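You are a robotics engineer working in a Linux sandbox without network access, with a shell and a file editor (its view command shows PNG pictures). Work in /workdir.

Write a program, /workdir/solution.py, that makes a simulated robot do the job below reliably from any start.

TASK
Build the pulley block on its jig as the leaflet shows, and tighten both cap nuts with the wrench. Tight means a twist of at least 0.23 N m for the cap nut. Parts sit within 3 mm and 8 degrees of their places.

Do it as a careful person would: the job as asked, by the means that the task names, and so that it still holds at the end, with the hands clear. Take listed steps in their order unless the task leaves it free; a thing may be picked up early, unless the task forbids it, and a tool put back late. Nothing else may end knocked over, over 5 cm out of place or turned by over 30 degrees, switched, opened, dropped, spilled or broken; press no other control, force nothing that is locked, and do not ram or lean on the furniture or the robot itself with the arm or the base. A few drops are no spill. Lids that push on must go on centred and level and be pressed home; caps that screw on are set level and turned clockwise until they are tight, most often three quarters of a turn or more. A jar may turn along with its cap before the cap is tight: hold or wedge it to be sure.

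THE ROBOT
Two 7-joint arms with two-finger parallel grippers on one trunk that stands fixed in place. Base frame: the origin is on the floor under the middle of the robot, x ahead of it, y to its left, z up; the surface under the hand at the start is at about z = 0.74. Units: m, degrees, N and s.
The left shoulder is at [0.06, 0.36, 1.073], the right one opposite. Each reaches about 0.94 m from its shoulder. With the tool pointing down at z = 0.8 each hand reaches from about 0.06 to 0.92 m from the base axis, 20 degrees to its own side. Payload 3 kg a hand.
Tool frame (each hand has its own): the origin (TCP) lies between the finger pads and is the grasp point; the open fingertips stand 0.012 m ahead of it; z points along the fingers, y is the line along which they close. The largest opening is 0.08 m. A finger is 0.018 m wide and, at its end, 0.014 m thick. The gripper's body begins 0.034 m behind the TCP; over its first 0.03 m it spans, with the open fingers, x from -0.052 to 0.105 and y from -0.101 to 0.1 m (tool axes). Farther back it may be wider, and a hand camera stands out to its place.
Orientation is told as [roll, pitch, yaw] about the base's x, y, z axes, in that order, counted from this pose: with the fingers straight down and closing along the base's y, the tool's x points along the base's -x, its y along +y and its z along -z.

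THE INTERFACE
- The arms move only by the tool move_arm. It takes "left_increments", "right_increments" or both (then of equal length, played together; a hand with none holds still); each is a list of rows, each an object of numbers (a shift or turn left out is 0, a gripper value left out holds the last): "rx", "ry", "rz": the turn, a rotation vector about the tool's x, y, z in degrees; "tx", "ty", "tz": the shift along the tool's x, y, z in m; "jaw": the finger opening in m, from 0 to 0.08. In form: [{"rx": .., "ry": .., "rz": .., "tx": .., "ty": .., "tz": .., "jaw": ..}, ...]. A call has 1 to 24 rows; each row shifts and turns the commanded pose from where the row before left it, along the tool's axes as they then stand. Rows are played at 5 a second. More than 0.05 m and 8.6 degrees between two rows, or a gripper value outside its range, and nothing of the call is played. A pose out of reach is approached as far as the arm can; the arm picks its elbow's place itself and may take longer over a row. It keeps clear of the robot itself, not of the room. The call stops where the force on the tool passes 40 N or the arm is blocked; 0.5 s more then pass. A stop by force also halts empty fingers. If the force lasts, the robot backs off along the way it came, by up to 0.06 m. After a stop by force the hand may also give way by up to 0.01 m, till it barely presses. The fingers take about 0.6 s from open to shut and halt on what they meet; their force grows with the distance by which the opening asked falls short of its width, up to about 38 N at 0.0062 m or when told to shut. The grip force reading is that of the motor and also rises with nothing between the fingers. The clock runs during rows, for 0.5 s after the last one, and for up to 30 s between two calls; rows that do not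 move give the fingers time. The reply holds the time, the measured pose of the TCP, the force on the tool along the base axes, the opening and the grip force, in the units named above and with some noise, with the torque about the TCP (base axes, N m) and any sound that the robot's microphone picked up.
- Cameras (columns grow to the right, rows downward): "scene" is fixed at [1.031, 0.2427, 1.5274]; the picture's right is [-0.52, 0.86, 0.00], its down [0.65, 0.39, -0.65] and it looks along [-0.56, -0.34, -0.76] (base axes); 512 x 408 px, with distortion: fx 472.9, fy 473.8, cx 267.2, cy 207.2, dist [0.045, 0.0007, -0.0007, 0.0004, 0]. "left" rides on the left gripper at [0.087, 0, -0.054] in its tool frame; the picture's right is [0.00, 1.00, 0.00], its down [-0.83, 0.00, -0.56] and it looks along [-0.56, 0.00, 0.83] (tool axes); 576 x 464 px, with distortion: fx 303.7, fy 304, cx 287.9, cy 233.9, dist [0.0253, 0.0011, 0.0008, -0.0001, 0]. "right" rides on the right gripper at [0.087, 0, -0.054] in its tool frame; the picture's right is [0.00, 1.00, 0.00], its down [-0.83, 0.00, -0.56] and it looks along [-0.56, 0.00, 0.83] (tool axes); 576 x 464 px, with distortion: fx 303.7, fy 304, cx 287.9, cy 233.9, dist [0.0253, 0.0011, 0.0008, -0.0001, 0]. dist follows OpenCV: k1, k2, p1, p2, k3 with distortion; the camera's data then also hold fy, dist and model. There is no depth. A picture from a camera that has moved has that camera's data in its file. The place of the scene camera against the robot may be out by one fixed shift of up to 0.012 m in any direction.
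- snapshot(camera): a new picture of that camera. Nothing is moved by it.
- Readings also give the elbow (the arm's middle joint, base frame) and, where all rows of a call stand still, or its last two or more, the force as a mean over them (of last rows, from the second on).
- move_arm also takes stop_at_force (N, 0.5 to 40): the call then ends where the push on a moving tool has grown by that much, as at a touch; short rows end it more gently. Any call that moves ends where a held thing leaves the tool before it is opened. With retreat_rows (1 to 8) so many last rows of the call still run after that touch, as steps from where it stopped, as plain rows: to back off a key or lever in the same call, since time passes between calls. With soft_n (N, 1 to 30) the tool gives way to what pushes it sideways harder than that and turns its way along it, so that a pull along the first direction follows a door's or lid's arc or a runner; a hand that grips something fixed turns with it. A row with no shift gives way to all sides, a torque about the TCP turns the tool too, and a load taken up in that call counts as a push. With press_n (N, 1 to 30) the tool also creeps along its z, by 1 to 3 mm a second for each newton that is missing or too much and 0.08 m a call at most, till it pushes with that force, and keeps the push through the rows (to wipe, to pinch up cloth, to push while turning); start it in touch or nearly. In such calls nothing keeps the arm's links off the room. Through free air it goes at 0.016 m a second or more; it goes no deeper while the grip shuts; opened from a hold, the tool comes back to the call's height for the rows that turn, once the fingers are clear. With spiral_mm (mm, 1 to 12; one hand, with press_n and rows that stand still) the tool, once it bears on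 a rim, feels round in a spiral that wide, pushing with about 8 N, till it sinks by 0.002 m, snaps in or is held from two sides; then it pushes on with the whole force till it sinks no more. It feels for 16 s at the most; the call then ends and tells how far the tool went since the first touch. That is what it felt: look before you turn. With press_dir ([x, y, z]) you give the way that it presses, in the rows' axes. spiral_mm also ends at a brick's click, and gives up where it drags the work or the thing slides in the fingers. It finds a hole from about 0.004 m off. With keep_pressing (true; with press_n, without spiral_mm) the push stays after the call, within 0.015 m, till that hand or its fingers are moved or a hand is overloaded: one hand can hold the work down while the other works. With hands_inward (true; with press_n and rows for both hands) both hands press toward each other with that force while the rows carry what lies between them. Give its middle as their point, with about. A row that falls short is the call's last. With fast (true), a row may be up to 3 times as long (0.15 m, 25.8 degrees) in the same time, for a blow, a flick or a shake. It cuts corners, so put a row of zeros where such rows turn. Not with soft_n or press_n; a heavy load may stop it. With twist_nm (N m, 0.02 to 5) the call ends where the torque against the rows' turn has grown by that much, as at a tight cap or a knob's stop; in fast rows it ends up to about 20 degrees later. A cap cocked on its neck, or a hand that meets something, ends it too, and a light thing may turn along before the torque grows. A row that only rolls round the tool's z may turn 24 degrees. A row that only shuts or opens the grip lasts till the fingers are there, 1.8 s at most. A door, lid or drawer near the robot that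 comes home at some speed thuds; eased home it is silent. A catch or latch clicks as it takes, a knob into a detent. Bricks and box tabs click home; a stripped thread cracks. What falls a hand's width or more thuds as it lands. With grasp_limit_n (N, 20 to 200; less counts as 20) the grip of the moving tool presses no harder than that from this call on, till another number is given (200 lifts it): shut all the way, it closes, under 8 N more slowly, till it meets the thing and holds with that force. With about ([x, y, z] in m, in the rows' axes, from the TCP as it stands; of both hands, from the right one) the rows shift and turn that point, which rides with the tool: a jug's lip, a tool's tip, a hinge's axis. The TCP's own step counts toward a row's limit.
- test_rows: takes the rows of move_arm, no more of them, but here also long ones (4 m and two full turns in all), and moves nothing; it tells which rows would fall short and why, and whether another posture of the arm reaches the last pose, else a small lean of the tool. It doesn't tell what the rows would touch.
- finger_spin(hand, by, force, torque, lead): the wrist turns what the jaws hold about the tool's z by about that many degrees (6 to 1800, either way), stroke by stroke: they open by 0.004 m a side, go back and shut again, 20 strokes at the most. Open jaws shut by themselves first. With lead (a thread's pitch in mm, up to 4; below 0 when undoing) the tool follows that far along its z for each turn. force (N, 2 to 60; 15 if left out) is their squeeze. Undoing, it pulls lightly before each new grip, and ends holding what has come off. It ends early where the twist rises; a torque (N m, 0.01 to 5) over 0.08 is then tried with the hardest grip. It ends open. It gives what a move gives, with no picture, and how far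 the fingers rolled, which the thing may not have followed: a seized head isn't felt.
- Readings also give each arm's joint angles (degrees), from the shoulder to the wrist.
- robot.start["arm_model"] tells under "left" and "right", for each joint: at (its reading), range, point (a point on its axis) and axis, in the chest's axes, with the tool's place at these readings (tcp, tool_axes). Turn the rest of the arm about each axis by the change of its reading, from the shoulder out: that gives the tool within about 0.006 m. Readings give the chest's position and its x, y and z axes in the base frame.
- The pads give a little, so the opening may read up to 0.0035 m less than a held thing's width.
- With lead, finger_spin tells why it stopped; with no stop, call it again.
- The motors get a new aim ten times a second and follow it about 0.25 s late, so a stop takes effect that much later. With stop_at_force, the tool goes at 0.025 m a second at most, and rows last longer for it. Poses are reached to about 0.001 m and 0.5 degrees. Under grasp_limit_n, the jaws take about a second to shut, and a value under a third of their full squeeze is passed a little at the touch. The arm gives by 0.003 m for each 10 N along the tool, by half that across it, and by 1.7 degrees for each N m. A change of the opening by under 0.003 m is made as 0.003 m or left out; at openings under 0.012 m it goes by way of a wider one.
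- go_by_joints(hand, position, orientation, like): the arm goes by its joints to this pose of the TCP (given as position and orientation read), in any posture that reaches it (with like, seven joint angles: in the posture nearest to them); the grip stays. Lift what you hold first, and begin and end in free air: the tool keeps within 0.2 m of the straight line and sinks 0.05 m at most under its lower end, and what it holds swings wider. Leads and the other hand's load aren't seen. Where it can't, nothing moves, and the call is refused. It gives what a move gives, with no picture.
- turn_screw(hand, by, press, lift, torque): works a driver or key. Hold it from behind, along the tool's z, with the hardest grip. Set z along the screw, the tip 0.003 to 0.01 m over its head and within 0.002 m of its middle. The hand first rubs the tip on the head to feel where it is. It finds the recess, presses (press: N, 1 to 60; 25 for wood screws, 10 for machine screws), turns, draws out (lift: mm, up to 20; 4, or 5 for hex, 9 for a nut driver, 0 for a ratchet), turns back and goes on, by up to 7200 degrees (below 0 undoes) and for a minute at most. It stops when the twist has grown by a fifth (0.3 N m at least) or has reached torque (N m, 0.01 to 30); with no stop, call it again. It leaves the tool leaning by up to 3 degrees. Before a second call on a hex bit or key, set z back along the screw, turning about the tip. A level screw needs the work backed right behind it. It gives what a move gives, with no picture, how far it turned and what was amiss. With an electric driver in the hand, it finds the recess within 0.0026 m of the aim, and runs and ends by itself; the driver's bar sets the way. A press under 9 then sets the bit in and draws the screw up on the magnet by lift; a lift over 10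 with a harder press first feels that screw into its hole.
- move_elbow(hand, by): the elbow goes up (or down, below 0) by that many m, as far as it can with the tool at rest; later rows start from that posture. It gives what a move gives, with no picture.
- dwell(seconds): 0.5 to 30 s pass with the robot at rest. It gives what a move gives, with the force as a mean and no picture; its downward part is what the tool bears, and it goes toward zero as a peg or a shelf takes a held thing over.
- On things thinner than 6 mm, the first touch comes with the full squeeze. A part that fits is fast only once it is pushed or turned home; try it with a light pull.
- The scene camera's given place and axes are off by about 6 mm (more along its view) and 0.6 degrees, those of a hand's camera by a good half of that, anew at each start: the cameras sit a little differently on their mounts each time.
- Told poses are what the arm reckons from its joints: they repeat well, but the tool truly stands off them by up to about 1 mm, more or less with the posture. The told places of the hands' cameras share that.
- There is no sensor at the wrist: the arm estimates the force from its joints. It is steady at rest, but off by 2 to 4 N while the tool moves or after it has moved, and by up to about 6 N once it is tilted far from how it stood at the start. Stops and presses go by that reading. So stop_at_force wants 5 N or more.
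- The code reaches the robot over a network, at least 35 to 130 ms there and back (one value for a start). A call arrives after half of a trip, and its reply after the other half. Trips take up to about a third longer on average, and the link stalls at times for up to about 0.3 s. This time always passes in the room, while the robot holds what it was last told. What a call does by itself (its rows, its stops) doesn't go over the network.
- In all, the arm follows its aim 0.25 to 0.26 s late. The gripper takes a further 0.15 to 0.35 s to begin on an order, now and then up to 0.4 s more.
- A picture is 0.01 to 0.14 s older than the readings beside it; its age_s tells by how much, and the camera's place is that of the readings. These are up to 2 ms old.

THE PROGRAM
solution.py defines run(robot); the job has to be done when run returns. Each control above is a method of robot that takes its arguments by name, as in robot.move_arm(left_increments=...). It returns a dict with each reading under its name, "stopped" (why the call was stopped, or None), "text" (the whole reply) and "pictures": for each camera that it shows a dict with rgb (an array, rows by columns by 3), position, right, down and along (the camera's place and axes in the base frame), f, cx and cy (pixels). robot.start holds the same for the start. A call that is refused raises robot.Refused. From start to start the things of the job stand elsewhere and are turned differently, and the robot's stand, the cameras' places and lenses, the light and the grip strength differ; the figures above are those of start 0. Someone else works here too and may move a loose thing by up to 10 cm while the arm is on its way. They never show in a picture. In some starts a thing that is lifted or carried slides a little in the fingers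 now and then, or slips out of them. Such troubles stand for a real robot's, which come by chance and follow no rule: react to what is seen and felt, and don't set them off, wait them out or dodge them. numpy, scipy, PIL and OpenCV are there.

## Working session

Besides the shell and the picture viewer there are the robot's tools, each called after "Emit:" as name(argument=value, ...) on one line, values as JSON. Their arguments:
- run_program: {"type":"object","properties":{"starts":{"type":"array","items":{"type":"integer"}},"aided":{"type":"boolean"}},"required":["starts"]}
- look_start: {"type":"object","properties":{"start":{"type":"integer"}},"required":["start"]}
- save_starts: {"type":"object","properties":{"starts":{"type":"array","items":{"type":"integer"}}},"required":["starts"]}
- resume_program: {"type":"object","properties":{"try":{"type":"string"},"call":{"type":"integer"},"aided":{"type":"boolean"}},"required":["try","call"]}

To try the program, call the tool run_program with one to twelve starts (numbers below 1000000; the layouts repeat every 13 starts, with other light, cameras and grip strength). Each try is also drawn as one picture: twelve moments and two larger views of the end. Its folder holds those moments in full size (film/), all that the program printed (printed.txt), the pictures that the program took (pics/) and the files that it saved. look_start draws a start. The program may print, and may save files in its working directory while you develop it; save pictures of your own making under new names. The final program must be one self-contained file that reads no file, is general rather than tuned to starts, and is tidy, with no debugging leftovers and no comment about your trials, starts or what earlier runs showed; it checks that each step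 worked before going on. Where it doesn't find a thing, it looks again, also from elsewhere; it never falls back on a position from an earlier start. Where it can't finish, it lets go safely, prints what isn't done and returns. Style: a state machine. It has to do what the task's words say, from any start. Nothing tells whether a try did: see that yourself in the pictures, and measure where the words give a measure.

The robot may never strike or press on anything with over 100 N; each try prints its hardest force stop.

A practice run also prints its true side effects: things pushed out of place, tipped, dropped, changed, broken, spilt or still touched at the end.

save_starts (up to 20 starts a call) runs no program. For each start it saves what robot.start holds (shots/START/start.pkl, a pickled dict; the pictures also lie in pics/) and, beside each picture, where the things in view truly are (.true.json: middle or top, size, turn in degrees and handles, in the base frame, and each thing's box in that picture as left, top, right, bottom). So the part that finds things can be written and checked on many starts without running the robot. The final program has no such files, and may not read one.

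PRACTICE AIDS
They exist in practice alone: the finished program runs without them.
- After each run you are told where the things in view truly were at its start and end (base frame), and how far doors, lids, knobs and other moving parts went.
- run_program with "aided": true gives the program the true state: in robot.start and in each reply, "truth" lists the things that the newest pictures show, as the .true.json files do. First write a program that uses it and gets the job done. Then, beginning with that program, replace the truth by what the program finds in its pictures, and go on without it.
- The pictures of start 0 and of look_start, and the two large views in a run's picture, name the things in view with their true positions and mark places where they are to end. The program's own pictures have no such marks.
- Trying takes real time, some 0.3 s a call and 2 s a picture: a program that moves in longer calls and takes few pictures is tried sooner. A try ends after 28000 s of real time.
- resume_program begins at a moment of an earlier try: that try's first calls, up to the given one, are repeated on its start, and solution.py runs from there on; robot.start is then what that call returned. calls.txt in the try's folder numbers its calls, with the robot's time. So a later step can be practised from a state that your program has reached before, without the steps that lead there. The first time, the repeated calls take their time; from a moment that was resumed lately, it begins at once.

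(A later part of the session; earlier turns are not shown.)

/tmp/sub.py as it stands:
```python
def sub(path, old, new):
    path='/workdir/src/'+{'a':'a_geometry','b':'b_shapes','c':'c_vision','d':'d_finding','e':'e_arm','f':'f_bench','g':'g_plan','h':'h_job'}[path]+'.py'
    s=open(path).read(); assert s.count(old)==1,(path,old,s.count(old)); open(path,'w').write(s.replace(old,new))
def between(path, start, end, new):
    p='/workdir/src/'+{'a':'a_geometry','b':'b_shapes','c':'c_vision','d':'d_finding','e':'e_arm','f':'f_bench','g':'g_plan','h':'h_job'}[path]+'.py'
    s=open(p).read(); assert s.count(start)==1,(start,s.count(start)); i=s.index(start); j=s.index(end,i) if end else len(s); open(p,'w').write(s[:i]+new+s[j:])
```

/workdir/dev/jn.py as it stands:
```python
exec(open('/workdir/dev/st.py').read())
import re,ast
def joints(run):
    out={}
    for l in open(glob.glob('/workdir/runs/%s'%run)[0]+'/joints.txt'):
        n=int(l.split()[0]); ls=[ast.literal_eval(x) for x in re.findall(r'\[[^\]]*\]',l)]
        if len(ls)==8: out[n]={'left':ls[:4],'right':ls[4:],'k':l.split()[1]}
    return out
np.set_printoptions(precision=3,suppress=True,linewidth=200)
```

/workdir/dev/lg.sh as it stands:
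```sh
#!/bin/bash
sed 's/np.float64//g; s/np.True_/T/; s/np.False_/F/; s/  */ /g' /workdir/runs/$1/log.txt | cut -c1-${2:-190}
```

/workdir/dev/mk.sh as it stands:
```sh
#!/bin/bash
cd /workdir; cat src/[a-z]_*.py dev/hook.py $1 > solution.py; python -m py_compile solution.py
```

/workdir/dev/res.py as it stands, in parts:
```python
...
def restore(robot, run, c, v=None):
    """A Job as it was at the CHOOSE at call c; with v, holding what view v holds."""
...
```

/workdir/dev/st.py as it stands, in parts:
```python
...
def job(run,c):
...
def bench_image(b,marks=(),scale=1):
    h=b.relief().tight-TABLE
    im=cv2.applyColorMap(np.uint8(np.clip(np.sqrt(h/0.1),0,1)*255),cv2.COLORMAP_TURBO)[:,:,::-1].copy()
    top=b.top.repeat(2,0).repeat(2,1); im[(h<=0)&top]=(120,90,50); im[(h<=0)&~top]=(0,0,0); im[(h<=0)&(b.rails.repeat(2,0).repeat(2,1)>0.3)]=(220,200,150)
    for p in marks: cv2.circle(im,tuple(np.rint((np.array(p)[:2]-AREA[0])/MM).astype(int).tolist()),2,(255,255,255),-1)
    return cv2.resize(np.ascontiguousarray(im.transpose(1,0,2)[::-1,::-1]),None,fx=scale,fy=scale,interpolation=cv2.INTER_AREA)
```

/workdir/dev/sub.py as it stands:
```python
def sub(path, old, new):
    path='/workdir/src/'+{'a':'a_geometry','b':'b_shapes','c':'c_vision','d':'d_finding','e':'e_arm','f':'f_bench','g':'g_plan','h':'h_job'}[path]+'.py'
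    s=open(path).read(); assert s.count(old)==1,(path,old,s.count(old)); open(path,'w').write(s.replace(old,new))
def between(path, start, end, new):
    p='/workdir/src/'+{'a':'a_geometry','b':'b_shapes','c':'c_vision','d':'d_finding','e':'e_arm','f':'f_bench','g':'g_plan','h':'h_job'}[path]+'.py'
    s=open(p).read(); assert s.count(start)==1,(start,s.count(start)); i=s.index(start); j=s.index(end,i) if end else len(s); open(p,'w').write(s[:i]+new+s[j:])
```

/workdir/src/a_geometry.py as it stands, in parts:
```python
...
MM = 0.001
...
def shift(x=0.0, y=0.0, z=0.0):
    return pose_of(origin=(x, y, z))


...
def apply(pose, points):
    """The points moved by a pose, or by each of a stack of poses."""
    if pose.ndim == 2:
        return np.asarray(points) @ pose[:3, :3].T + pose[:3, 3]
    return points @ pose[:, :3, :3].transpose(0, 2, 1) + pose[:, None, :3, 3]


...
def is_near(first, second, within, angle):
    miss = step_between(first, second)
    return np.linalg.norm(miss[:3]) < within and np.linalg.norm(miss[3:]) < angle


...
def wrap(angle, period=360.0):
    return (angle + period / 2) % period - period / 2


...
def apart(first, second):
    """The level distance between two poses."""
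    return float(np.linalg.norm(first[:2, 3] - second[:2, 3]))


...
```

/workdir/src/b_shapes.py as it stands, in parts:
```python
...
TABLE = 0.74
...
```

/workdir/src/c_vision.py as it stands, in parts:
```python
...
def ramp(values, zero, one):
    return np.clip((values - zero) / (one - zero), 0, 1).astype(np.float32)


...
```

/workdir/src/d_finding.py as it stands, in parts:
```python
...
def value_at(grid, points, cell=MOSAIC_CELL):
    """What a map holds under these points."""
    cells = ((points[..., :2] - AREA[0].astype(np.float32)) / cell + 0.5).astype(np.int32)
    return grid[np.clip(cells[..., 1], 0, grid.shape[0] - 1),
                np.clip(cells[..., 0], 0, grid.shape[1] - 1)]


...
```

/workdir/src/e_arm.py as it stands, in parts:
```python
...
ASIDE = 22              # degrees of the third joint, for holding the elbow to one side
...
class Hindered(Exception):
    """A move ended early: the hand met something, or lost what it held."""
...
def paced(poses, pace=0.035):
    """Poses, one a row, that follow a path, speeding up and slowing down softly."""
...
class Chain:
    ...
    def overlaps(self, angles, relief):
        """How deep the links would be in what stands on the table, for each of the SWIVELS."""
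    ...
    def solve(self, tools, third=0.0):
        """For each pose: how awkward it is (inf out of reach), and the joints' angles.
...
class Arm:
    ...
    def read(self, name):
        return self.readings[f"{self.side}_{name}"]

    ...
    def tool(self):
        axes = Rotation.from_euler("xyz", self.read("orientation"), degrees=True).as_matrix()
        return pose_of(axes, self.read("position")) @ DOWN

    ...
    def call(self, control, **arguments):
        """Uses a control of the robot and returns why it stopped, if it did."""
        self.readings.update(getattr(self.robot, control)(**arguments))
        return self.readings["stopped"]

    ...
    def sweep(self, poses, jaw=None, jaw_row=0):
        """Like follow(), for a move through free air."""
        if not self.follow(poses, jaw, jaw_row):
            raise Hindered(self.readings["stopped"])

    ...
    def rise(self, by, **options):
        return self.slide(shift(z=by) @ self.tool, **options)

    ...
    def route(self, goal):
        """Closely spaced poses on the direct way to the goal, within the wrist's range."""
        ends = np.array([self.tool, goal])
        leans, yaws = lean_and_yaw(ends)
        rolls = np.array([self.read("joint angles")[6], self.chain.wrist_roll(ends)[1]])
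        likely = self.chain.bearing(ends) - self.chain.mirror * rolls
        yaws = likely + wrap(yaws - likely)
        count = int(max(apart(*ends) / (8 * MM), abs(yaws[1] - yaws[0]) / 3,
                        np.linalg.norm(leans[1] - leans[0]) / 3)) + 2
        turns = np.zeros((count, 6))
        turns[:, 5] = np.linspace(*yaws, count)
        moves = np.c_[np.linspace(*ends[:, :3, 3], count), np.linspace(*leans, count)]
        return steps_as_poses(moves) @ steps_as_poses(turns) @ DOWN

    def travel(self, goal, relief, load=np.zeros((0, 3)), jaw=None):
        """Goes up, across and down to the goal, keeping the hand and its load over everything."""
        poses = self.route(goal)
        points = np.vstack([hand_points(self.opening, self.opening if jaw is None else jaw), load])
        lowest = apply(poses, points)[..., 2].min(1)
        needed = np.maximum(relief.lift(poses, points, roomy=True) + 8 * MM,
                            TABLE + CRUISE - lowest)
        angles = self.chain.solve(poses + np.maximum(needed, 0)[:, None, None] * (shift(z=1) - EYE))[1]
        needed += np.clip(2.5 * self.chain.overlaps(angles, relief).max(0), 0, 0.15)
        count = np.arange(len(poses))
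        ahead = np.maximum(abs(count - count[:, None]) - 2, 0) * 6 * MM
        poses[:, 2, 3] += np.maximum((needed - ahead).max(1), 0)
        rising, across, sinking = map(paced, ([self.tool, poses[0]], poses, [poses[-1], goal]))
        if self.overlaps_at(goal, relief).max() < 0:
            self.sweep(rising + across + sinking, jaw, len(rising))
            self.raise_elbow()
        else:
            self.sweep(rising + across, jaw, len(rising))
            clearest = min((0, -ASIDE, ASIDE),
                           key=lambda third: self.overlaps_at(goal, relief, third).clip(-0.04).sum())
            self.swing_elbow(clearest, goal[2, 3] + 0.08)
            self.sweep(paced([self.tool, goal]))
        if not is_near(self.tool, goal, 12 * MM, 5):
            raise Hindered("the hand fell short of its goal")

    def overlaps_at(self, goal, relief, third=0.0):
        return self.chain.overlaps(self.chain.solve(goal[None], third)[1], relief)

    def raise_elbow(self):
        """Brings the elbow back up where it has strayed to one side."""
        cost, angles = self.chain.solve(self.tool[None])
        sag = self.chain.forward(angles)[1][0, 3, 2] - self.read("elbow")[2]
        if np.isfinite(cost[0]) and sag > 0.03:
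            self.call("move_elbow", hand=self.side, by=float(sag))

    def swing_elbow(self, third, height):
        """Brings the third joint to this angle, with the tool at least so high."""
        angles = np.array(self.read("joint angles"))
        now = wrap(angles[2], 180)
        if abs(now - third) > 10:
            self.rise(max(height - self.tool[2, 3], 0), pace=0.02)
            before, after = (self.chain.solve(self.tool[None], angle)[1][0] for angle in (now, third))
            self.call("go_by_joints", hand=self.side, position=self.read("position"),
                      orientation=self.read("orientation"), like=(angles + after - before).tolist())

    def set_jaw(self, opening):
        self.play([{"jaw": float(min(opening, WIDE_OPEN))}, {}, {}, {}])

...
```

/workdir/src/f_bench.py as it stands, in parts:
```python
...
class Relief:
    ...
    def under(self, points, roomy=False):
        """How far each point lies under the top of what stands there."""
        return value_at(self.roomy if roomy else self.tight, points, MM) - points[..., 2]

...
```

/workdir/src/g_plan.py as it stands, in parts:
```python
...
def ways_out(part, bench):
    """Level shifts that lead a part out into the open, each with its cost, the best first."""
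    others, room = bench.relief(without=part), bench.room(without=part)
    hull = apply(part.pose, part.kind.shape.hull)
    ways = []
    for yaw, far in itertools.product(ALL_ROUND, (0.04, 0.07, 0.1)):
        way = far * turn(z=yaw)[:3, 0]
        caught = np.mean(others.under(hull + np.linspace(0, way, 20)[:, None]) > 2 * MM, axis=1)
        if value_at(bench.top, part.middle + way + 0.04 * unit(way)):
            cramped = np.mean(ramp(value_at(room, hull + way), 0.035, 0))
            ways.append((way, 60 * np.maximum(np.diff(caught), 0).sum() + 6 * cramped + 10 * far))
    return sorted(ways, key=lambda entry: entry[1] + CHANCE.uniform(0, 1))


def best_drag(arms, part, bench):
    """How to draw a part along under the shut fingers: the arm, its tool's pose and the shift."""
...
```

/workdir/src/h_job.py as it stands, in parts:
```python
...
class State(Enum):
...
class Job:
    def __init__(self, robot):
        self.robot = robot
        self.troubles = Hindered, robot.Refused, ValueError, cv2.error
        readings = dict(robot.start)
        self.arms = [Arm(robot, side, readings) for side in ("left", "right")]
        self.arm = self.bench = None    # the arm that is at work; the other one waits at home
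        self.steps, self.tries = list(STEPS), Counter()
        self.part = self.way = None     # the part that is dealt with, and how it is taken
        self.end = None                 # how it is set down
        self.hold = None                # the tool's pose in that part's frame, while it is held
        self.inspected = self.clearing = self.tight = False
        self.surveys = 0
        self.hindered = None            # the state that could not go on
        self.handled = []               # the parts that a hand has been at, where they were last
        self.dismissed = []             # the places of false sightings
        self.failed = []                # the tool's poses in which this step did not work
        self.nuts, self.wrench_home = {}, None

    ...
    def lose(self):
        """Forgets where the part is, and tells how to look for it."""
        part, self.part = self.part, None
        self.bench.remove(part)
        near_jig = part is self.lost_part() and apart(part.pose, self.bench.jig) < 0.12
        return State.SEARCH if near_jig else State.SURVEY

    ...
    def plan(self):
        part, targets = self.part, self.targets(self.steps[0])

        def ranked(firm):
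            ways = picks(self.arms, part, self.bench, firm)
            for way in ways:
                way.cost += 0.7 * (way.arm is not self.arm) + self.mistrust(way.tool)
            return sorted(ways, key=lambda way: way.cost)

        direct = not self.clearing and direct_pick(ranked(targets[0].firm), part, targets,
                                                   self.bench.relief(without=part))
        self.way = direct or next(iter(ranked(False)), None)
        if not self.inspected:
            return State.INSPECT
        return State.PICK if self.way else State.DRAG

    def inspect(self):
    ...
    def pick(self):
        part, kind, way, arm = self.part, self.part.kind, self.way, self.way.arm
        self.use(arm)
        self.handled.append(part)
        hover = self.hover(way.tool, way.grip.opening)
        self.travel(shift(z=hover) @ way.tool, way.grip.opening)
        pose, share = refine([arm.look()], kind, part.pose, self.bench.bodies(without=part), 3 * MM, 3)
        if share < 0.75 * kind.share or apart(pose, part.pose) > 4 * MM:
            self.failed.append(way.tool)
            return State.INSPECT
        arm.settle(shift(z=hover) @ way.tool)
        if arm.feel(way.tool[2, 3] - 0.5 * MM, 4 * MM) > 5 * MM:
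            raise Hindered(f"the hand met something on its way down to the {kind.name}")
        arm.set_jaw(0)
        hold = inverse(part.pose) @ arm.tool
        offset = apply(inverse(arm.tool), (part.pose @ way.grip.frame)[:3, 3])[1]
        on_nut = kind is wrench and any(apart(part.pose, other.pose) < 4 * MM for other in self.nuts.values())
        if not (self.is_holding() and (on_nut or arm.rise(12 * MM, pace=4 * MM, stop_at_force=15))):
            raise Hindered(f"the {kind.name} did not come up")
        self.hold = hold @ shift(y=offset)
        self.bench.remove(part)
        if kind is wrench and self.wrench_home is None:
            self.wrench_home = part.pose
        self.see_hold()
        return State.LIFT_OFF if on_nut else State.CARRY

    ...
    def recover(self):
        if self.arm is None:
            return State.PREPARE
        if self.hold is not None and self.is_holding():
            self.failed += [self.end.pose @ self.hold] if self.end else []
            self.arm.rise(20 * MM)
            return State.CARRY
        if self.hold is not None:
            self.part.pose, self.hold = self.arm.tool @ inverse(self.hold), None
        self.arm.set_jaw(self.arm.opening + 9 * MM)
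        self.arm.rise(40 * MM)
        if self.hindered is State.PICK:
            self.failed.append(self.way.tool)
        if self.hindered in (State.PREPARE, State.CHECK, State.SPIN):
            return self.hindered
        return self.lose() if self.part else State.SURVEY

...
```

```bash
cd /workdir && cat > /tmp/e.py <<'E'
exec(open('/workdir/dev/sub.py').read())
sub('e','''        """Closely spaced poses on the direct way to the goal, within the wrist's range."""
''','''        """Closely spaced poses on the direct way to the goal, within the wrist's range.

        Between two leans that differ much the tool comes upright, away from the wrist's dead point.
        """
''')
sub('e','''        count = int(max(apart(*ends) / (8 * MM), abs(yaws[1] - yaws[0]) / 3,
                        np.linalg.norm(leans[1] - leans[0]) / 3)) + 2
        turns = np.zeros((count, 6))
        turns[:, 5] = np.linspace(*yaws, count)
        moves = np.c_[np.linspace(*ends[:, :3, 3], count), np.linspace(*leans, count)]
''','''        midway = leans.mean(0) * ramp(np.linalg.norm(leans[1] - leans[0]), 35, 10)
        count = int(max(apart(*ends) / (8 * MM), abs(yaws[1] - yaws[0]) / 3,
                        np.linalg.norm(leans - midway, axis=1).max() / 1.5)) + 2
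        turns = np.zeros((count, 6))
        turns[:, 5] = np.linspace(*yaws, count)
        shares = np.maximum(np.linspace([1, -1], [-1, 1], count), 0)
        moves = np.c_[np.linspace(*ends[:, :3, 3], count), midway + shares @ (leans - midway)]
''')
between('e','''        if self.overlaps_at(goal, relief).max() < 0:''','''    def raise_elbow(self):''','''        if self.chain.overlaps(self.chain.solve(goal[None])[1], relief).max() < 0:
            self.sweep(rising + across + sinking, jaw, len(rising))
            self.raise_elbow()
        else:
            self.sweep(rising + across, jaw, len(rising))
            clearest = min((0, -ASIDE, ASIDE), key=lambda third: self.cramp(goal, relief, third))
            self.swing_elbow(clearest, goal[2, 3] + 0.08)
            self.sweep(paced([self.tool, goal]))
        if not is_near(self.tool, goal, 12 * MM, 5):
            raise Hindered("the hand fell short of its goal")

    def cramp(self, goal, relief, third):
        """How little room the arm has on its way down to the goal, with its third joint at this angle."""
        costs, angles = self.chain.solve(np.array([self.tool, goal]), third)
        return self.chain.overlaps(angles[1:], relief).clip(-0.04).sum() + 0.01 * min(costs.max(), 50)

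''')
between('e','''    def swing_elbow(self''','''    def set_jaw''','''    def swing_elbow(self, third, height):
        """Brings the third joint to this angle, with the tool at least so high."""
        angles = self.read("joint angles")
        if abs(wrap(angles[2] - third, 180)) > 10:
            self.rise(max(height - self.tool[2, 3], 0), pace=0.02)
            usual = self.chain.solve(self.tool[None], third)[1][0]
            turned_over = np.r_[wrap(usual[:3] * [1, -1, 1] + [180, 0, 180]), usual[3:]]
            like = min(usual, turned_over, key=lambda posture: abs(posture - angles).sum())
            self.call("go_by_joints", hand=self.side, position=self.read("position"),
                      orientation=self.read("orientation"), like=like.tolist())

''')
E
python /tmp/e.py; grep -n "def ramp" -A6 src/*.py; grep -n "def wrap" -A5 src/*.py; grep -n "def apart" -A5 src/*.py; grep -n "overlaps_at" -r src dev/hook.py dev/dry.py
cat > /tmp/j.py <<'E'
exec(open('/workdir/dev/jn.py').read())
j=job('034_start29',426); p=[p for p in j.bench.loose if p.kind is plate][0]
for w,c in ways_out(p,j.bench)[:10]: print(w,c)
d=best_drag(j.arms,p,j.bench); print(d[0].side,d[1],d[2])
im=bench_image(j.bench,[d[1][:3,3],d[1][:3,3]+d[2]]); cv2.imwrite('/tmp/b.png',im[:,:,::-1])
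E
python /tmp/j.py
```

```text
src/c_vision.py:108:def ramp(values, zero, one):
src/c_vision.py-109-    return np.clip((values - zero) / (one - zero), 0, 1).astype(np.float32)
src/c_vision.py-110-
src/c_vision.py-111-
src/c_vision.py-112-def sample(image, pixels):
src/c_vision.py-113-    count = pixels.size // 2
src/c_vision.py-114-    rows = np.resize(pixels.astype(np.float32), (count // 1000 + 1, 1000, 2))
src/a_geometry.py:85:def wrap(angle, period=360.0):
src/a_geometry.py-86-    return (angle + period / 2) % period - period / 2
src/a_geometry.py-87-
src/a_geometry.py-88-
src/a_geometry.py-89-def heading(vector):
src/a_geometry.py-90-    return float(np.degrees(np.arctan2(vector[1], vector[0])))
src/a_geometry.py:98:def apart(first, second):
src/a_geometry.py-99-    """The level distance between two poses."""
src/a_geometry.py-100-    return float(np.linalg.norm(first[:2, 3] - second[:2, 3]))
src/a_geometry.py-101-
src/a_geometry.py-102-
src/a_geometry.py-103-# ---------------------------------------------------------------------------
[ 0.02  -0.035  0.   ] 0.46548700481653216
[ 0.061 -0.035  0.   ] 0.7209331847727299
[ 0.01  -0.039  0.   ] 0.7224925994873047
[ 0.05  -0.087  0.   ] 1.0920289754867554
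[ 0.035 -0.061  0.   ] 0.7000000000000001
[ 0.049 -0.049  0.   ] 0.7000000000000001
[ 0.028 -0.028  0.   ] 0.6876501381397248
[ 0.087 -0.05   0.   ] 1.0
[ 0.018 -0.068  0.   ] 0.9172937095165253
[ 0.035 -0.02   0.   ] 1.222141647338867
right [[-0.966  0.259  0.     0.277]
 [ 0.259  0.966  0.     0.128]
 [ 0.     0.    -1.     0.759]
 [ 0.     0.     0.     1.   ]] [ 0.02  -0.035  0.   ]
```

View /tmp/b.png

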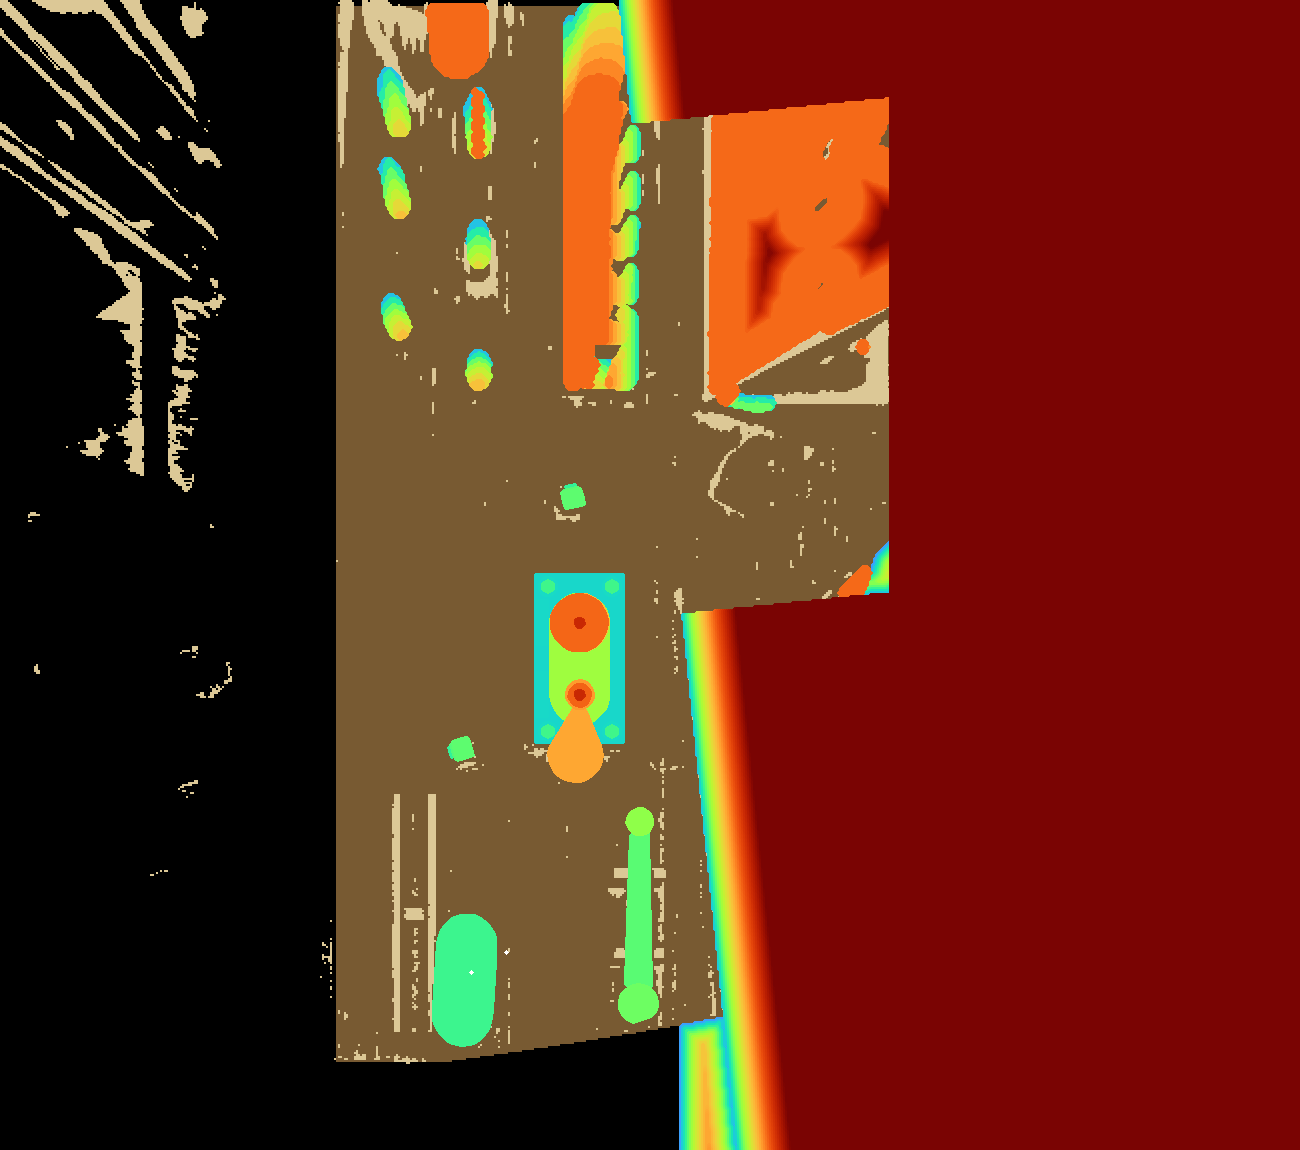

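```bash
cd /workdir && cat > /tmp/e.py <<'E'
exec(open('/workdir/dev/sub.py').read())
sub('g','''        caught = np.mean(others.under(hull + np.linspace(0, way, 20)[:, None]) > 2 * MM, axis=1)
''','''        path = hull + np.linspace(0, way, 20)[:, None]
        caught = np.mean(others.under(path) > 2 * MM, axis=1)
''')
sub('g','''            cramped = np.mean(ramp(value_at(room, hull + way), 0.035, 0))
''','''            cramped = np.mean(ramp(value_at(room, path[-1]), 0.035, 0)) + 3 * value_at(bench.rails, path).mean()
''')
sub('h','''        self.surveys = 0
''','''        self.surveys = 0
        self.balks = 0                  # how often in a row the hand did not get hold of the part
''')
sub('h','''        return State.PICK if self.way else State.DRAG
''','''        on_table = apply(part.pose, part.kind.shape.hull)[:, 2].min() < TABLE + 3 * MM
        return State.DRAG if self.way is None or (on_table and self.balks >= 2) else State.PICK
''')
sub('h','''        part = self.part
        plan = best_drag''','''        part, self.balks = self.part, 0
        plan = best_drag''')
sub('h','''        self.hold = hold @ shift(y=offset)
''','''        self.hold, self.balks = hold @ shift(y=offset), 0
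''')
sub('h','''            self.failed.append(self.way.tool)
        if self.hindered in''','''            self.failed.append(self.way.tool)
            self.balks += 1
        if self.hindered in''')
E
python /tmp/e.py; python /tmp/j.py | head -12
cat > dev/x1.py <<'E'
def run(robot):
    j = restore(robot, '034_start29', 426)
    j.balks = 2
    j.steps = j.steps[:1]; j.missing = lambda: [] if any(p.kind is plate for p in j.bench.loose) else [plate]
    j.run(State.CHOOSE)
E
bash dev/mk.sh "dev/res.py dev/x1.py"; cat dev/hook.py
```

```text
[ 0.02  -0.035  0.   ] 0.948254132270813
[ 0.061 -0.035  0.   ] 1.2194743871688845
[ 0.01  -0.039  0.   ] 1.1322229146957397
[ 0.05  -0.087  0.   ] 1.5123134851455688
[ 0.035 -0.061  0.   ] 1.0999873697757723
[ 0.049 -0.049  0.   ] 1.0835265636444094
[ 0.087 -0.05   0.   ] 1.4413383603096008
[ 0.028 -0.028  0.   ] 1.1981261014938354
[ 0.018 -0.068  0.   ] 1.324794363975525
[ 0.071 -0.071  0.   ] 1.434948891401291
right [[-0.966  0.259  0.     0.277]
 [ 0.259  0.966  0.     0.128]


# ---- dev hook ----
import pickle as _pk, time as _tm, traceback as _tb
_log = open('log.txt', 'w'); _jlog = open('joints.txt', 'w'); _n = [0]; _tag = ['']; _calls = [0]; _job = [None]; _truth = [None]; _t = [0]
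def LOG(*a):
    with np.printoptions(precision=2, suppress=True, linewidth=200):
        print(*[round(float(x), 2) if isinstance(x, (float, np.floating)) else x for x in a], file=_log, flush=True)
def P6(T):
    return None if T is None else '(%.1f %.1f %.1f y%.1f t%.1f)' % (*(T[:3, 3] * 1000 - [0, 0, 740]), heading(T[:, 0]), tilt_of(T))
def D6(a, b): return step_between(a, b) * [1e3, 1e3, 1e3, 1, 1, 1]
_View_init = View.__init__
def _vinit(self, picture, camera, tool=None, opening=None, wood=None):
    _View_init(self, picture, camera, tool, opening, wood); self.n = _n[0]
    p = {k: v for k, v in picture.items() if k != 'rgb'}
    p['png'] = cv2.imencode('.png', np.asarray(picture['rgb']))[1]
    j = _job[0]
    _pk.dump(dict(pic=p, camera=camera, tool=tool, opening=opening, wood=wood, tag=_tag[0], truth=_truth[0], hold=j.hold, part=j.part and (j.part.kind.name, j.part.pose),
                  jig=j.bench and j.bench.jig, mounted=j.bench and [(q.kind.name, q.pose) for q in j.bench.mounted], loose=j.bench and [(q.kind.name, q.pose) for q in j.bench.loose]), open('v%03d.pkl' % _n[0], 'wb')); _n[0] += 1
View.__init__ = _vinit
class _Robot:
    def __init__(s, r): s._r = r
    def __getattr__(s, k):
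        f = getattr(s._r, k)
        if k in ('start', 'Refused'): return f
        def g(**kw):
            r = f(**kw); _calls[0] += 1; _t[0] = r.get('time_s', _t[0])
            if k == 'snapshot': _truth[0] = r.get('truth')
            else: print(_calls[0], k, *[r.get(h + x) for h in ('left', 'right') for x in ('_position', '_orientation', '_joint angles', '_elbow')], file=_jlog, flush=True)
            odd = [l for l in r['text'].split('\n') if l and not l.startswith(('left_', 'right_', 'chest', 'time_s', 'hardest press', 'stops so', 'left joints', 'right joints', 'picture'))]
            if odd and k != 'snapshot': LOG('      !', _calls[0], k, [a for a in kw if 'incr' not in a][:1], ' | '.join(odd).split('; the commanded')[0].replace('the force on the tool changed by as much as was asked', 'touch')[:230])
            return r
        return g
def _true(kind, p):
    c = [t for t in _truth[0] or [] if kind.name.split()[-1] in t['name']]
    if not c: return ''
    t = min(c, key=lambda t: np.linalg.norm(np.array(t['centre']) - p))
    return 'true%s y%s t%s' % (np.round((np.array(t['centre']) - p) * 1e3).astype(int).tolist(), t.get('yaw'), t.get('tilt'))
def _wrap(name, say):
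    f = globals()[name]
    def g(*a, **k):
        r = f(*a, **k); say(r, *a, **k); return r
    globals()[name] = g
_wrap('calibrate', lambda r, v, j: LOG('   cal', D6(CAMERA_MOUNT, r[0]), P6(r[1]), r[2]))
_wrap('find_in_hand', lambda r, v, kind, hold, *a: LOG('   hand v%d' % v.n, D6(EYE, inverse(r[0]) @ hold @ EYE)[3:], 'mid', (apply(inverse(r[0]), kind.centre) - apply(inverse(hold), kind.centre)) * 1e3, 'sh', r[1], 'w', v.opening * 1e3, _true(kind, apply(v.tool @ inverse(r[0]), kind.centre))))
_wrap('find_pivoted', lambda r, v, kind, hold, *a: LOG('   pivot v%d' % v.n, D6(EYE, inverse(r[0]) @ hold @ EYE)[3:], 'mid', (apply(inverse(r[0]), kind.centre) - apply(inverse(hold), kind.centre)) * 1e3, 'sh', r[1], 'w', v.opening * 1e3, _true(kind, apply(v.tool @ inverse(r[0]), kind.centre))))
Job.see_hold.__defaults__ = Job.see_hold.__defaults__[:-1] + (find_in_hand,)
_wrap('find_on_stud', lambda r, v, kind, seat, *a: LOG('   stud v%d' % v[-1].n, D6(seat, r[0]), 'sh', r[1], _true(kind, apply(r[0], kind.centre))))
_wrap('sightings', lambda r, m, kind, *a: _tag[0] == 'inspect' and LOG('   seen v%d' % m.views[-1].n, [(P6(p.pose), _true(kind, p.middle)) for p in r]))
_wrap('find_fallen', lambda r, v, kind, *a: LOG('   fallen v%d' % v[-1].n, r and (P6(r.pose), _true(kind, r.middle))))
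_wrap('refine', lambda r, v, kind, pose, *a: _tag[0] in ('pick', 'put_back') and LOG('   refine v%d' % v[-1].n, (r[0][:3, 3] - pose[:3, 3]) * 1e3, D6(pose, r[0])[3:], 'sh', r[1], _true(kind, apply(r[0], kind.centre))))
_wrap('find_through_ring', lambda r, v, pose, w: LOG('   through v%d' % v.n, D6(pose, r), P6(r), _true(nut, apply(r, nut.centre))))
_rh = Job.ring_height
def _r(self):
    r = _rh(self); LOG('   ring', r * 1e3, P6(self.arm.tool @ inverse(self.hold)), np.array(self.arm.read('wrist_force')), np.array(self.arm.read('ft_torque')), _true(nut, self.seat(self.steps[0])[:3, 3])); return r
Job.ring_height = _r
_feel = Arm.feel
def _f(self, *a):
    r = _feel(self, *a); LOG('   feel short', r * 1e3, P6(self.tool), np.array(self.read('wrist_force'))); return r
Arm.feel = _f
def _state(name):
    f = getattr(Job, name)
    def g(self):
        _tag[0] = name; _job[0] = self; t = _tm.process_time()
        if name not in ('choose', 'plan', 'carry'): LOG(name.upper(), self.part.kind.name if self.part else '', 'call', _calls[0], 't%d' % _t[0], 'v%d' % _n[0])
        if name == 'choose' and self.bench and self.hold is None and self.steps:
            b = self.bench
            _pk.dump(dict(jig=b.jig, leaflet=b.leaflet, top=b.top, ground=b.ground, light=b.rails, parts=[(p.kind.name, p.pose) for p in b.loose], mounted=[(p.kind.name, p.pose) for p in b.mounted],
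                          arms=[(a.side, a.mount, a.jig) for a in self.arms], woods=[a.wood for a in self.arms], fixed=b.fixed, fallen=[p.fallen for p in b.loose], arm=self.arm.side, steps=len(self.steps), nuts={k: b.mounted.index(v) for k, v in self.nuts.items()}, home=self.wrench_home), open('c%04d.pkl' % _calls[0], 'wb'))
        try: r = f(self)
        except Exception as e:
            LOG('   EXC', repr(e), '' if isinstance(e, Hindered) else _tb.format_exc()); raise
        if name == 'plan' and self.inspected: LOG('   plan', self.way and (self.way.arm.side, P6(self.way.tool), round(self.way.cost, 1), self.way.firm), 'clearing' * self.clearing)
        if name == 'survey': LOG('   loose', [(p.kind.name[-4:], *np.round(p.middle[:2] * 1e3).astype(int).tolist()) for p in self.bench.loose])
        if _tm.process_time() - t > 25: LOG('   cpu', _tm.process_time() - t, 'MB', __import__('resource').getrusage(0).ru_maxrss // 1024)
        return r
    setattr(Job, name, g)
for _s in State: _state(_s.name.lower())
def run(robot):
    Job(_Robot(robot)).run()
```

Emit:
resume_program(try="034_start29", call=426, aided=true)

```text
start 29: the program ran to its end; ended at 1435 s after 171 calls; force stops 0; side effects: none; picture: runs/035_start29/film.png
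truly, at the start (base frame, m): long axle sleeve middle [0.722, 0.214, 0.758], turned 71.0 degrees; nylon sheave middle [0.592, 0.149, 0.748], turned -110.0 degrees; short collar middle [0.586, -0.047, 0.746], turned -149.0 degrees; nylon sheave middle [0.831, 0.2, 0.748], turned 38.0 degrees; short collar middle [0.566, 0.223, 0.746], turned -124.0 degrees; divider disc middle [0.416, 0.146, 0.748], turned 180.0 degrees; cheek plate middle [0.263, 0.148, 0.749], turned -179.0 degrees; lifting hook middle [0.429, 0.053, 0.747], turned 0.0 degrees; cap nut middle [0.753, 0.027, 0.748], turned 13.0 degrees; cap nut middle [0.848, -0.003, 0.748], turned 90.0 degrees; leaflet middle [0.429, -0.204, 0.873], turned -174.0 degrees; wrench middle [0.335, -0.04, 0.755], turned -180.0 degrees
truly, at the end (base frame, m): nylon sheave middle [0.626, 0.02, 0.772], turned 72.0 degrees; nylon sheave middle [0.626, 0.02, 0.792], turned -141.0 degrees; divider disc middle [0.627, 0.02, 0.782], turned -49.0 degrees; cheek plate middle [0.59, 0.02, 0.804], turned 0.0 degrees; lifting hook middle [0.516, 0.024, 0.781], turned 178.0 degrees; cap nut middle [0.753, 0.027, 0.748], turned 13.0 degrees; cap nut middle [0.5, 0.139, 0.749], turned 105.0 degrees
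the cheek plate on both studs: the hand met something on its way down to the cheek plate
the cheek plate on both studs: the hand met something on its way down to the cheek plate
The pulley block is built and both nuts are tight.
```

```bash
cd /workdir && bash dev/lg.sh 035_start29 260
```

```text
INSPECT cheek plate call 0 t0 v0
 seen v2 [('(269.0 134.8 5.2 y176.4 t9.1)', 'true[0, 1, 0] y176.0 t9')]
 plan ('right', '(269.0 134.5 13.5 y-3.7 t180.0)', (3.9), T) 
DRAG cheek plate call 10 t1039 v3
 ! 13 move_arm ['stop_at_force'] stopped in row 9 (right hand): touch
 feel short 8.98 (271.0 128.4 22.5 y-119.7 t179.8) [-2.7 -1.2 0.9]
SURVEY call 15 t1062 v3
 loose [('late', 278, 120)]
INSPECT cheek plate call 34 t1102 v11
 seen v13 [('(277.5 120.0 0.2 y-1.9 t0.4)', 'true[1, 0, 0] y178.0 t0')]
 plan ('right', '(277.5 120.0 12.7 y178.1 t180.0)', (4.5), T) 
PICK cheek plate call 45 t1135 v14
 refine v14 [ 0.22 -0.16 -0.08] [ 0.38 -0.07 -0. ] sh 0.87 true[0, 0, 0] y178.0 t0
 ! 52 move_arm ['stop_at_force'] stopped in row 3 (right hand): touch
 feel short 9.68 (277.7 120.0 21.9 y178.5 t179.8) [-3.7 -0.3 -0.4]
 EXC Hindered('the hand met something on its way down to the cheek plate') 
RECOVER cheek plate call 52 t1152 v15
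SURVEY call 54 t1156 v15
 loose [('late', 278, 120)]
INSPECT cheek plate call 76 t1198 v23
 seen v25 [('(277.6 119.9 0.3 y-1.9 t0.4)', 'true[0, 0, 0] y178.0 t0')]
 plan ('right', '(277.6 120.0 12.8 y-1.9 t180.0)', (4.0), T) 
PICK cheek plate call 86 t1228 v26
 refine v26 [-0.16 0.06 -0.1 ] [0.22 0.23 0.06] sh 0.85 true[1, 0, 0] y178.0 t0
 ! 91 move_arm ['stop_at_force'] stopped in row 4 (right hand): touch
 feel short 9.62 (277.0 120.2 21.9 y-1.9 t179.8) [-3.6 -1.9 1.5]
 EXC Hindered('the hand met something on its way down to the cheek plate') 
RECOVER cheek plate call 91 t1239 v27
SURVEY call 93 t1243 v27
 loose [('late', 278, 120)]
INSPECT cheek plate call 109 t1273 v35
 seen v37 [('(277.5 119.8 0.2 y-2.0 t0.3)', 'true[0, 0, 0] y178.0 t0')]
 plan ('right', '(277.5 119.8 12.7 y178.0 t180.0)', (6.9), T) 
DRAG cheek plate call 116 t1294 v38
 ! 119 move_arm ['stop_at_force'] stopped in row 8 (right hand): touch
 feel short 6.12 (274.7 125.0 16.2 y-179.9 t179.9) [-2.6 0.5 1.3]
SURVEY call 121 t1319 v38
 loose [('late', 295, 89)]
INSPECT cheek plate call 141 t1362 v46
 seen v48 [('(295.5 88.7 0.5 y3.9 t0.4)', 'true[-1, 0, 0] y-176.0 t0')]
 plan ('left', '(295.5 88.7 13.0 y3.9 t180.0)', (1.8), T) 
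PICK cheek plate call 147 t1384 v49
 refine v49 [-0.25 0.22 -0.38] [-0.16 0.33 -0.07] sh 0.81 true[0, 0, 0] y-176.0 t0
 ! 154 move_arm ['stop_at_force'] stopped in row 7 (left hand): touch
 feel short 0.11 (295.5 88.6 12.6 y4.3 t179.6) [-0.3 -0.4 0.7]
 hand v50 [-0.11 -0.39 -0.15] mid [-0.26 0.11 0.98] sh 0.74 w 57.6 true[0, 0, 0] y-176.0 t0
MOUNT cheek plate call 157 t1402 v51
 hand v51 [ 0.04 -0.12 0.01] mid [-0.1 -0.01 0.14] sh 0.74 w 57.6 true[-1, 0, 0] y0.0 t0
 feel short 0.69 (590.9 19.0 76.2 y-179.5 t179.6) [ 0. 0.1 -0.2]
 hand v52 [-0.1 -0.06 -0.02] mid [-0.02 -0.01 0.03] sh 0.74 w 57.6 true[-1, 0, 1] y0.0 t0
CHECK cheek plate call 165 t1419 v53
 stud v54 [-0.25 0.42 0.73 -0.21 -1.17 0.07] sh 0.78 true[-1, 1, 0] y0.0 t1
FINISH cheek plate call 169 t1428 v55
```

```bash
cd /workdir && cat > /tmp/e.py <<'E'
exec(open('/workdir/dev/sub.py').read())
sub('g','(0.04, 0.07, 0.1)','(0.04, 0.06, 0.08, 0.1)')
sub('g','6 * cramped + 10 * far','6 * cramped + 30 * abs(far - 0.06)')
E
python /tmp/e.py
cat > dev/x1.py <<'E'
def run(robot):
    j = restore(robot, '034_start27', 296)
    j.steps = j.steps[:1]; j.missing = lambda: []
    j.spin = lambda: State.FINISH
    j.run(State.CHOOSE)
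E
bash dev/mk.sh "dev/res.py dev/x1.py"
```

```text
(no output)
```

Emit:
resume_program(try="034_start27", call=296, aided=true)

```text
start 27: the program ran to its end; ended at 754 s after 37 calls; force stops 0; side effects: none; picture: runs/036_start27/film.png
truly, at the start (base frame, m): long axle sleeve middle [0.875, -0.053, 0.758], turned -159.0 degrees; nylon sheave middle [0.749, 0.01, 0.748], turned -25.0 degrees; short collar middle [0.545, -0.227, 0.746], turned 81.0 degrees; nylon sheave middle [0.627, -0.055, 0.748], turned 159.0 degrees; short collar middle [0.675, -0.233, 0.746], turned -40.0 degrees; divider disc middle [0.502, 0.0, 0.748], turned 175.0 degrees; cheek plate middle [0.34, 0.035, 0.752], turned 180.0 degrees; lifting hook middle [0.414, -0.098, 0.747], turned -162.0 degrees; cap nut middle [0.547, 0.092, 0.748], turned -121.0 degrees; cap nut middle [0.572, 0.044, 0.748], turned -176.0 degrees; leaflet middle [0.506, -0.37, 0.873], turned -177.0 degrees; wrench middle [0.385, -0.19, 0.755], turned -180.0 degrees
truly, at the end (base frame, m): long axle sleeve middle [0.676, -0.13, 0.782], turned 17.0 degrees; nylon sheave middle [0.676, -0.13, 0.792], turned 155.0 degrees; nylon sheave middle [0.676, -0.13, 0.772], turned -21.0 degrees; short collar middle [0.604, -0.13, 0.77], turned 150.0 degrees; divider disc middle [0.676, -0.13, 0.782], turned 40.0 degrees; cheek plate middle [0.64, -0.131, 0.804], turned 0.0 degrees; lifting hook middle [0.566, -0.128, 0.78], turned -178.0 degrees; cap nut middle [0.547, 0.092, 0.748], turned -121.0 degrees; cap nut middle [0.676, -0.13, 0.824], turned -138.0 degrees; leaflet middle [0.506, -0.37, 0.873], turned -177.0 degrees
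Not done: a cap nut over the sheaves
```

```bash
cd /workdir && bash dev/lg.sh 036_start27 260;  cat > /tmp/j.py <<'E'
exec(open('/workdir/dev/jn.py').read())
J=joints(sys.argv[1])
for n in J: print(n,J[n]['k'],*J[n][sys.argv[2]])
E
python /tmp/j.py 036_start27 right
```

```text
INSPECT cap nut call 0 t0 v0
 seen v2 [('(581.8 44.4 8.9 y-85.6 t90.1)', 'true[1, 0, -1] y-176.0 t90')]
 plan ('right', '(568.8 43.4 16.5 y4.4 t142.5)', (5.7), T) 
PICK cap nut call 7 t689 v3
 refine v3 [-0.52 0.02 -0.08] [-0.03 -0.37 0.04] sh 0.56 true[1, 0, -1] y-176.0 t90
 feel short -0.7 (569.4 43.2 15.3 y4.0 t142.8) [1.3 1.2 1.6]
 hand v4 [-0.24 -0.04 0.15] mid [-0.02 -0.22 -0.16] sh 0.59 w 18.6 true[1, 0, 0] y94.0 t90
MOUNT cap nut call 18 t715 v5
 ! 21 move_elbow ['hand'] right hand out of reach, approached as far as the arm can: row 1
 hand v5 [0. 0.05 0.13] mid [-0.03 -0. 0.09] sh 0.67 w 18.6 true[2, 0, 1] y-134.0 t1
 ! 27 move_arm ['stop_at_force'] stopped in row 7 (right hand): touch
 feel short -0.05 (670.3 -134.2 85.8 y-134.6 t127.2) [0.7 0.4 1. ]
 hand v6 [0.4 0.26 0.83] mid [-0. 0.41 0.04] sh 0.63 w 18.6 true[1, 0, 0] y-138.0 t0
CHECK cap nut call 30 t736 v7
 stud v8 [-0.02 -0.31 -0.06 -0.3 0.15 -3.89] sh 0.64 true[1, 0, 0] y-138.0 t0
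FINISH cap nut call 35 t747 v9
1 move_arm [0.6029, 0.032, 0.8175] [0.1, 15.3, -21.9] [37.1, 44.7, -4.9, 89.2, 19.3, 56.6, 43.1] [0.288, -0.1961, 1.2401]
2 move_arm [0.603, 0.032, 0.8177] [0.1, 15.3, -21.8] [37.1, 44.7, -4.9, 89.2, 19.3, 56.6, 43.1] [0.288, -0.1961, 1.2401]
4 move_arm [0.583, 0.0755, 0.8174] [0.1, 15.0, 68.3] [40.0, 49.2, 1.9, 80.0, -9.0, 64.6, -22.1] [0.2831, -0.1702, 1.2169]
6 move_arm [0.5403, 0.0565, 0.819] [0.2, 15.3, 158.4] [33.2, 34.9, 9.4, 110.4, -36.4, 33.3, -87.3] [0.2599, -0.2131, 1.286]
8 move_arm [0.5681, 0.0439, 0.7837] [0.0, 37.2, -175.5] [52.6, 41.4, -17.5, 109.1, -86.9, 10.4, -58.1] [0.243, -0.1619, 1.258]
10 move_arm [0.5688, 0.0431, 0.7836] [-0.3, 37.6, -175.7] [52.9, 41.5, -18.0, 108.9, -88.5, 10.1, -56.2] [0.2421, -0.1621, 1.258]
11 move_arm [0.5687, 0.0429, 0.7845] [-0.3, 37.6, -175.7] [52.9, 41.3, -18.0, 109.0, -88.4, 10.2, -56.3] [0.2421, -0.1621, 1.258]
12 move_arm [0.5695, 0.0436, 0.7847] [0.6, 37.4, -175.2] [52.6, 41.3, -17.6, 109.1, -86.5, 10.8, -58.7] [0.2421, -0.1621, 1.258]
13 move_arm [0.5681, 0.0441, 0.7845] [-0.3, 37.6, -175.7] [53.0, 41.3, -18.0, 109.0, -88.3, 10.2, -56.4] [0.241, -0.1621, 1.2581]
14 move_arm [0.5687, 0.043, 0.7847] [0.0, 37.2, -176.0] [52.6, 41.2, -17.5, 109.3, -86.2, 10.6, -58.4] [0.2421, -0.163, 1.2591]
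15 move_arm [0.5694, 0.0432, 0.7553] [0.0, 37.2, -176.0] [52.9, 45.6, -18.0, 106.2, -90.3, 9.9, -52.8] [0.25, -0.1521, 1.2381]
16 move_arm [0.5694, 0.0432, 0.7552] [0.0, 37.2, -176.0] [52.9, 45.6, -18.0, 106.2, -90.3, 9.9, -52.8] [0.25, -0.1509, 1.2381]
17 move_arm [0.569, 0.0428, 0.7675] [0.0, 37.2, -176.0] [52.7, 43.7, -17.7, 107.5, -88.7, 10.2, -55.1] [0.2471, -0.1561, 1.2469]
19 move_arm [0.6596, -0.114, 0.847] [-13.6, -39.5, 65.7] [-18.4, 42.6, 40.0, 126.1, 2.9, -15.5, -58.6] [0.324, -0.3918, 1.263]
20 move_arm [0.6708, -0.1334, 0.8371] [-0.5, -52.8, 45.5] [-32.0, 57.5, 50.4, 125.9, -3.5, -26.1, -54.0] [0.3441, -0.4619, 1.199]
21 move_elbow [0.6708, -0.1336, 0.8369] [-0.5, -52.8, 45.6] [-16.3, 48.5, 27.2, 122.0, -36.2, -30.2, -11.4] [0.344, -0.404, 1.2271]
23 move_arm [0.6711, -0.1343, 0.8364] [0.3, -52.9, 44.8] [-17.1, 48.9, 27.8, 121.8, -36.8, -29.9, -11.1] [0.3449, -0.407, 1.226]
24 move_arm [0.6704, -0.135, 0.8373] [0.3, -52.9, 44.9] [-17.2, 48.7, 27.9, 122.0, -36.9, -30.0, -11.1] [0.3441, -0.408, 1.227]
25 move_arm [0.6708, -0.1336, 0.8367] [0.3, -52.9, 44.4] [-16.4, 48.6, 27.3, 122.1, -35.8, -30.4, -11.2] [0.345, -0.4041, 1.2271]
26 move_arm [0.6702, -0.1345, 0.8365] [-0.5, -52.8, 45.5] [-16.4, 48.5, 27.2, 122.1, -36.2, -30.3, -11.6] [0.344, -0.4039, 1.2279]
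27 move_arm [0.6703, -0.1342, 0.8258] [-0.4, -52.8, 45.4] [-15.8, 50.0, 26.6, 121.3, -35.9, -31.0, -12.2] [0.3491, -0.4029, 1.2189]
29 move_arm [0.6703, -0.1342, 0.8259] [-0.4, -52.8, 45.4] [-15.8, 50.0, 26.6, 121.3, -35.9, -31.0, -12.2] [0.3491, -0.4029, 1.2189]
30 move_arm [0.67, -0.1345, 0.8509] [-0.4, -52.8, 45.4] [-17.6, 46.5, 28.4, 123.1, -36.8, -29.2, -10.4] [0.3379, -0.4071, 1.238]
31 move_arm [0.6897, -0.1243, 0.8987] [0.0, 0.1, 20.5] [-6.1, 37.2, 31.0, 97.3, -23.3, 52.1, 13.8] [0.3101, -0.3441, 1.2819]
33 move_arm [0.6661, -0.1166, 0.8989] [-0.3, 0.2, 125.2] [-21.1, 42.1, 50.0, 101.5, -39.0, 54.9, -80.1] [0.3171, -0.391, 1.2719]
34 move_elbow [0.6659, -0.1169, 0.8988] [-0.2, 0.0, 125.7] [0.8, 31.8, 23.3, 103.2, -16.2, 48.1, -93.7] [0.2899, -0.3238, 1.302]
36 move_arm [0.2687, -0.4988, 1.1503] [-0.1, 0.0, -0.2] [-35.0, -58.8, 1.0, 153.6, 0.7, 85.0, -34.3] [-0.126, -0.228, 1.3071]
37 move_arm [0.2689, -0.4988, 1.1502] [-0.2, 0.0, -0.2] [-35.0, -58.8, 1.0, 153.6, 0.7, 85.0, -34.4] [-0.126, -0.228, 1.3071]
```

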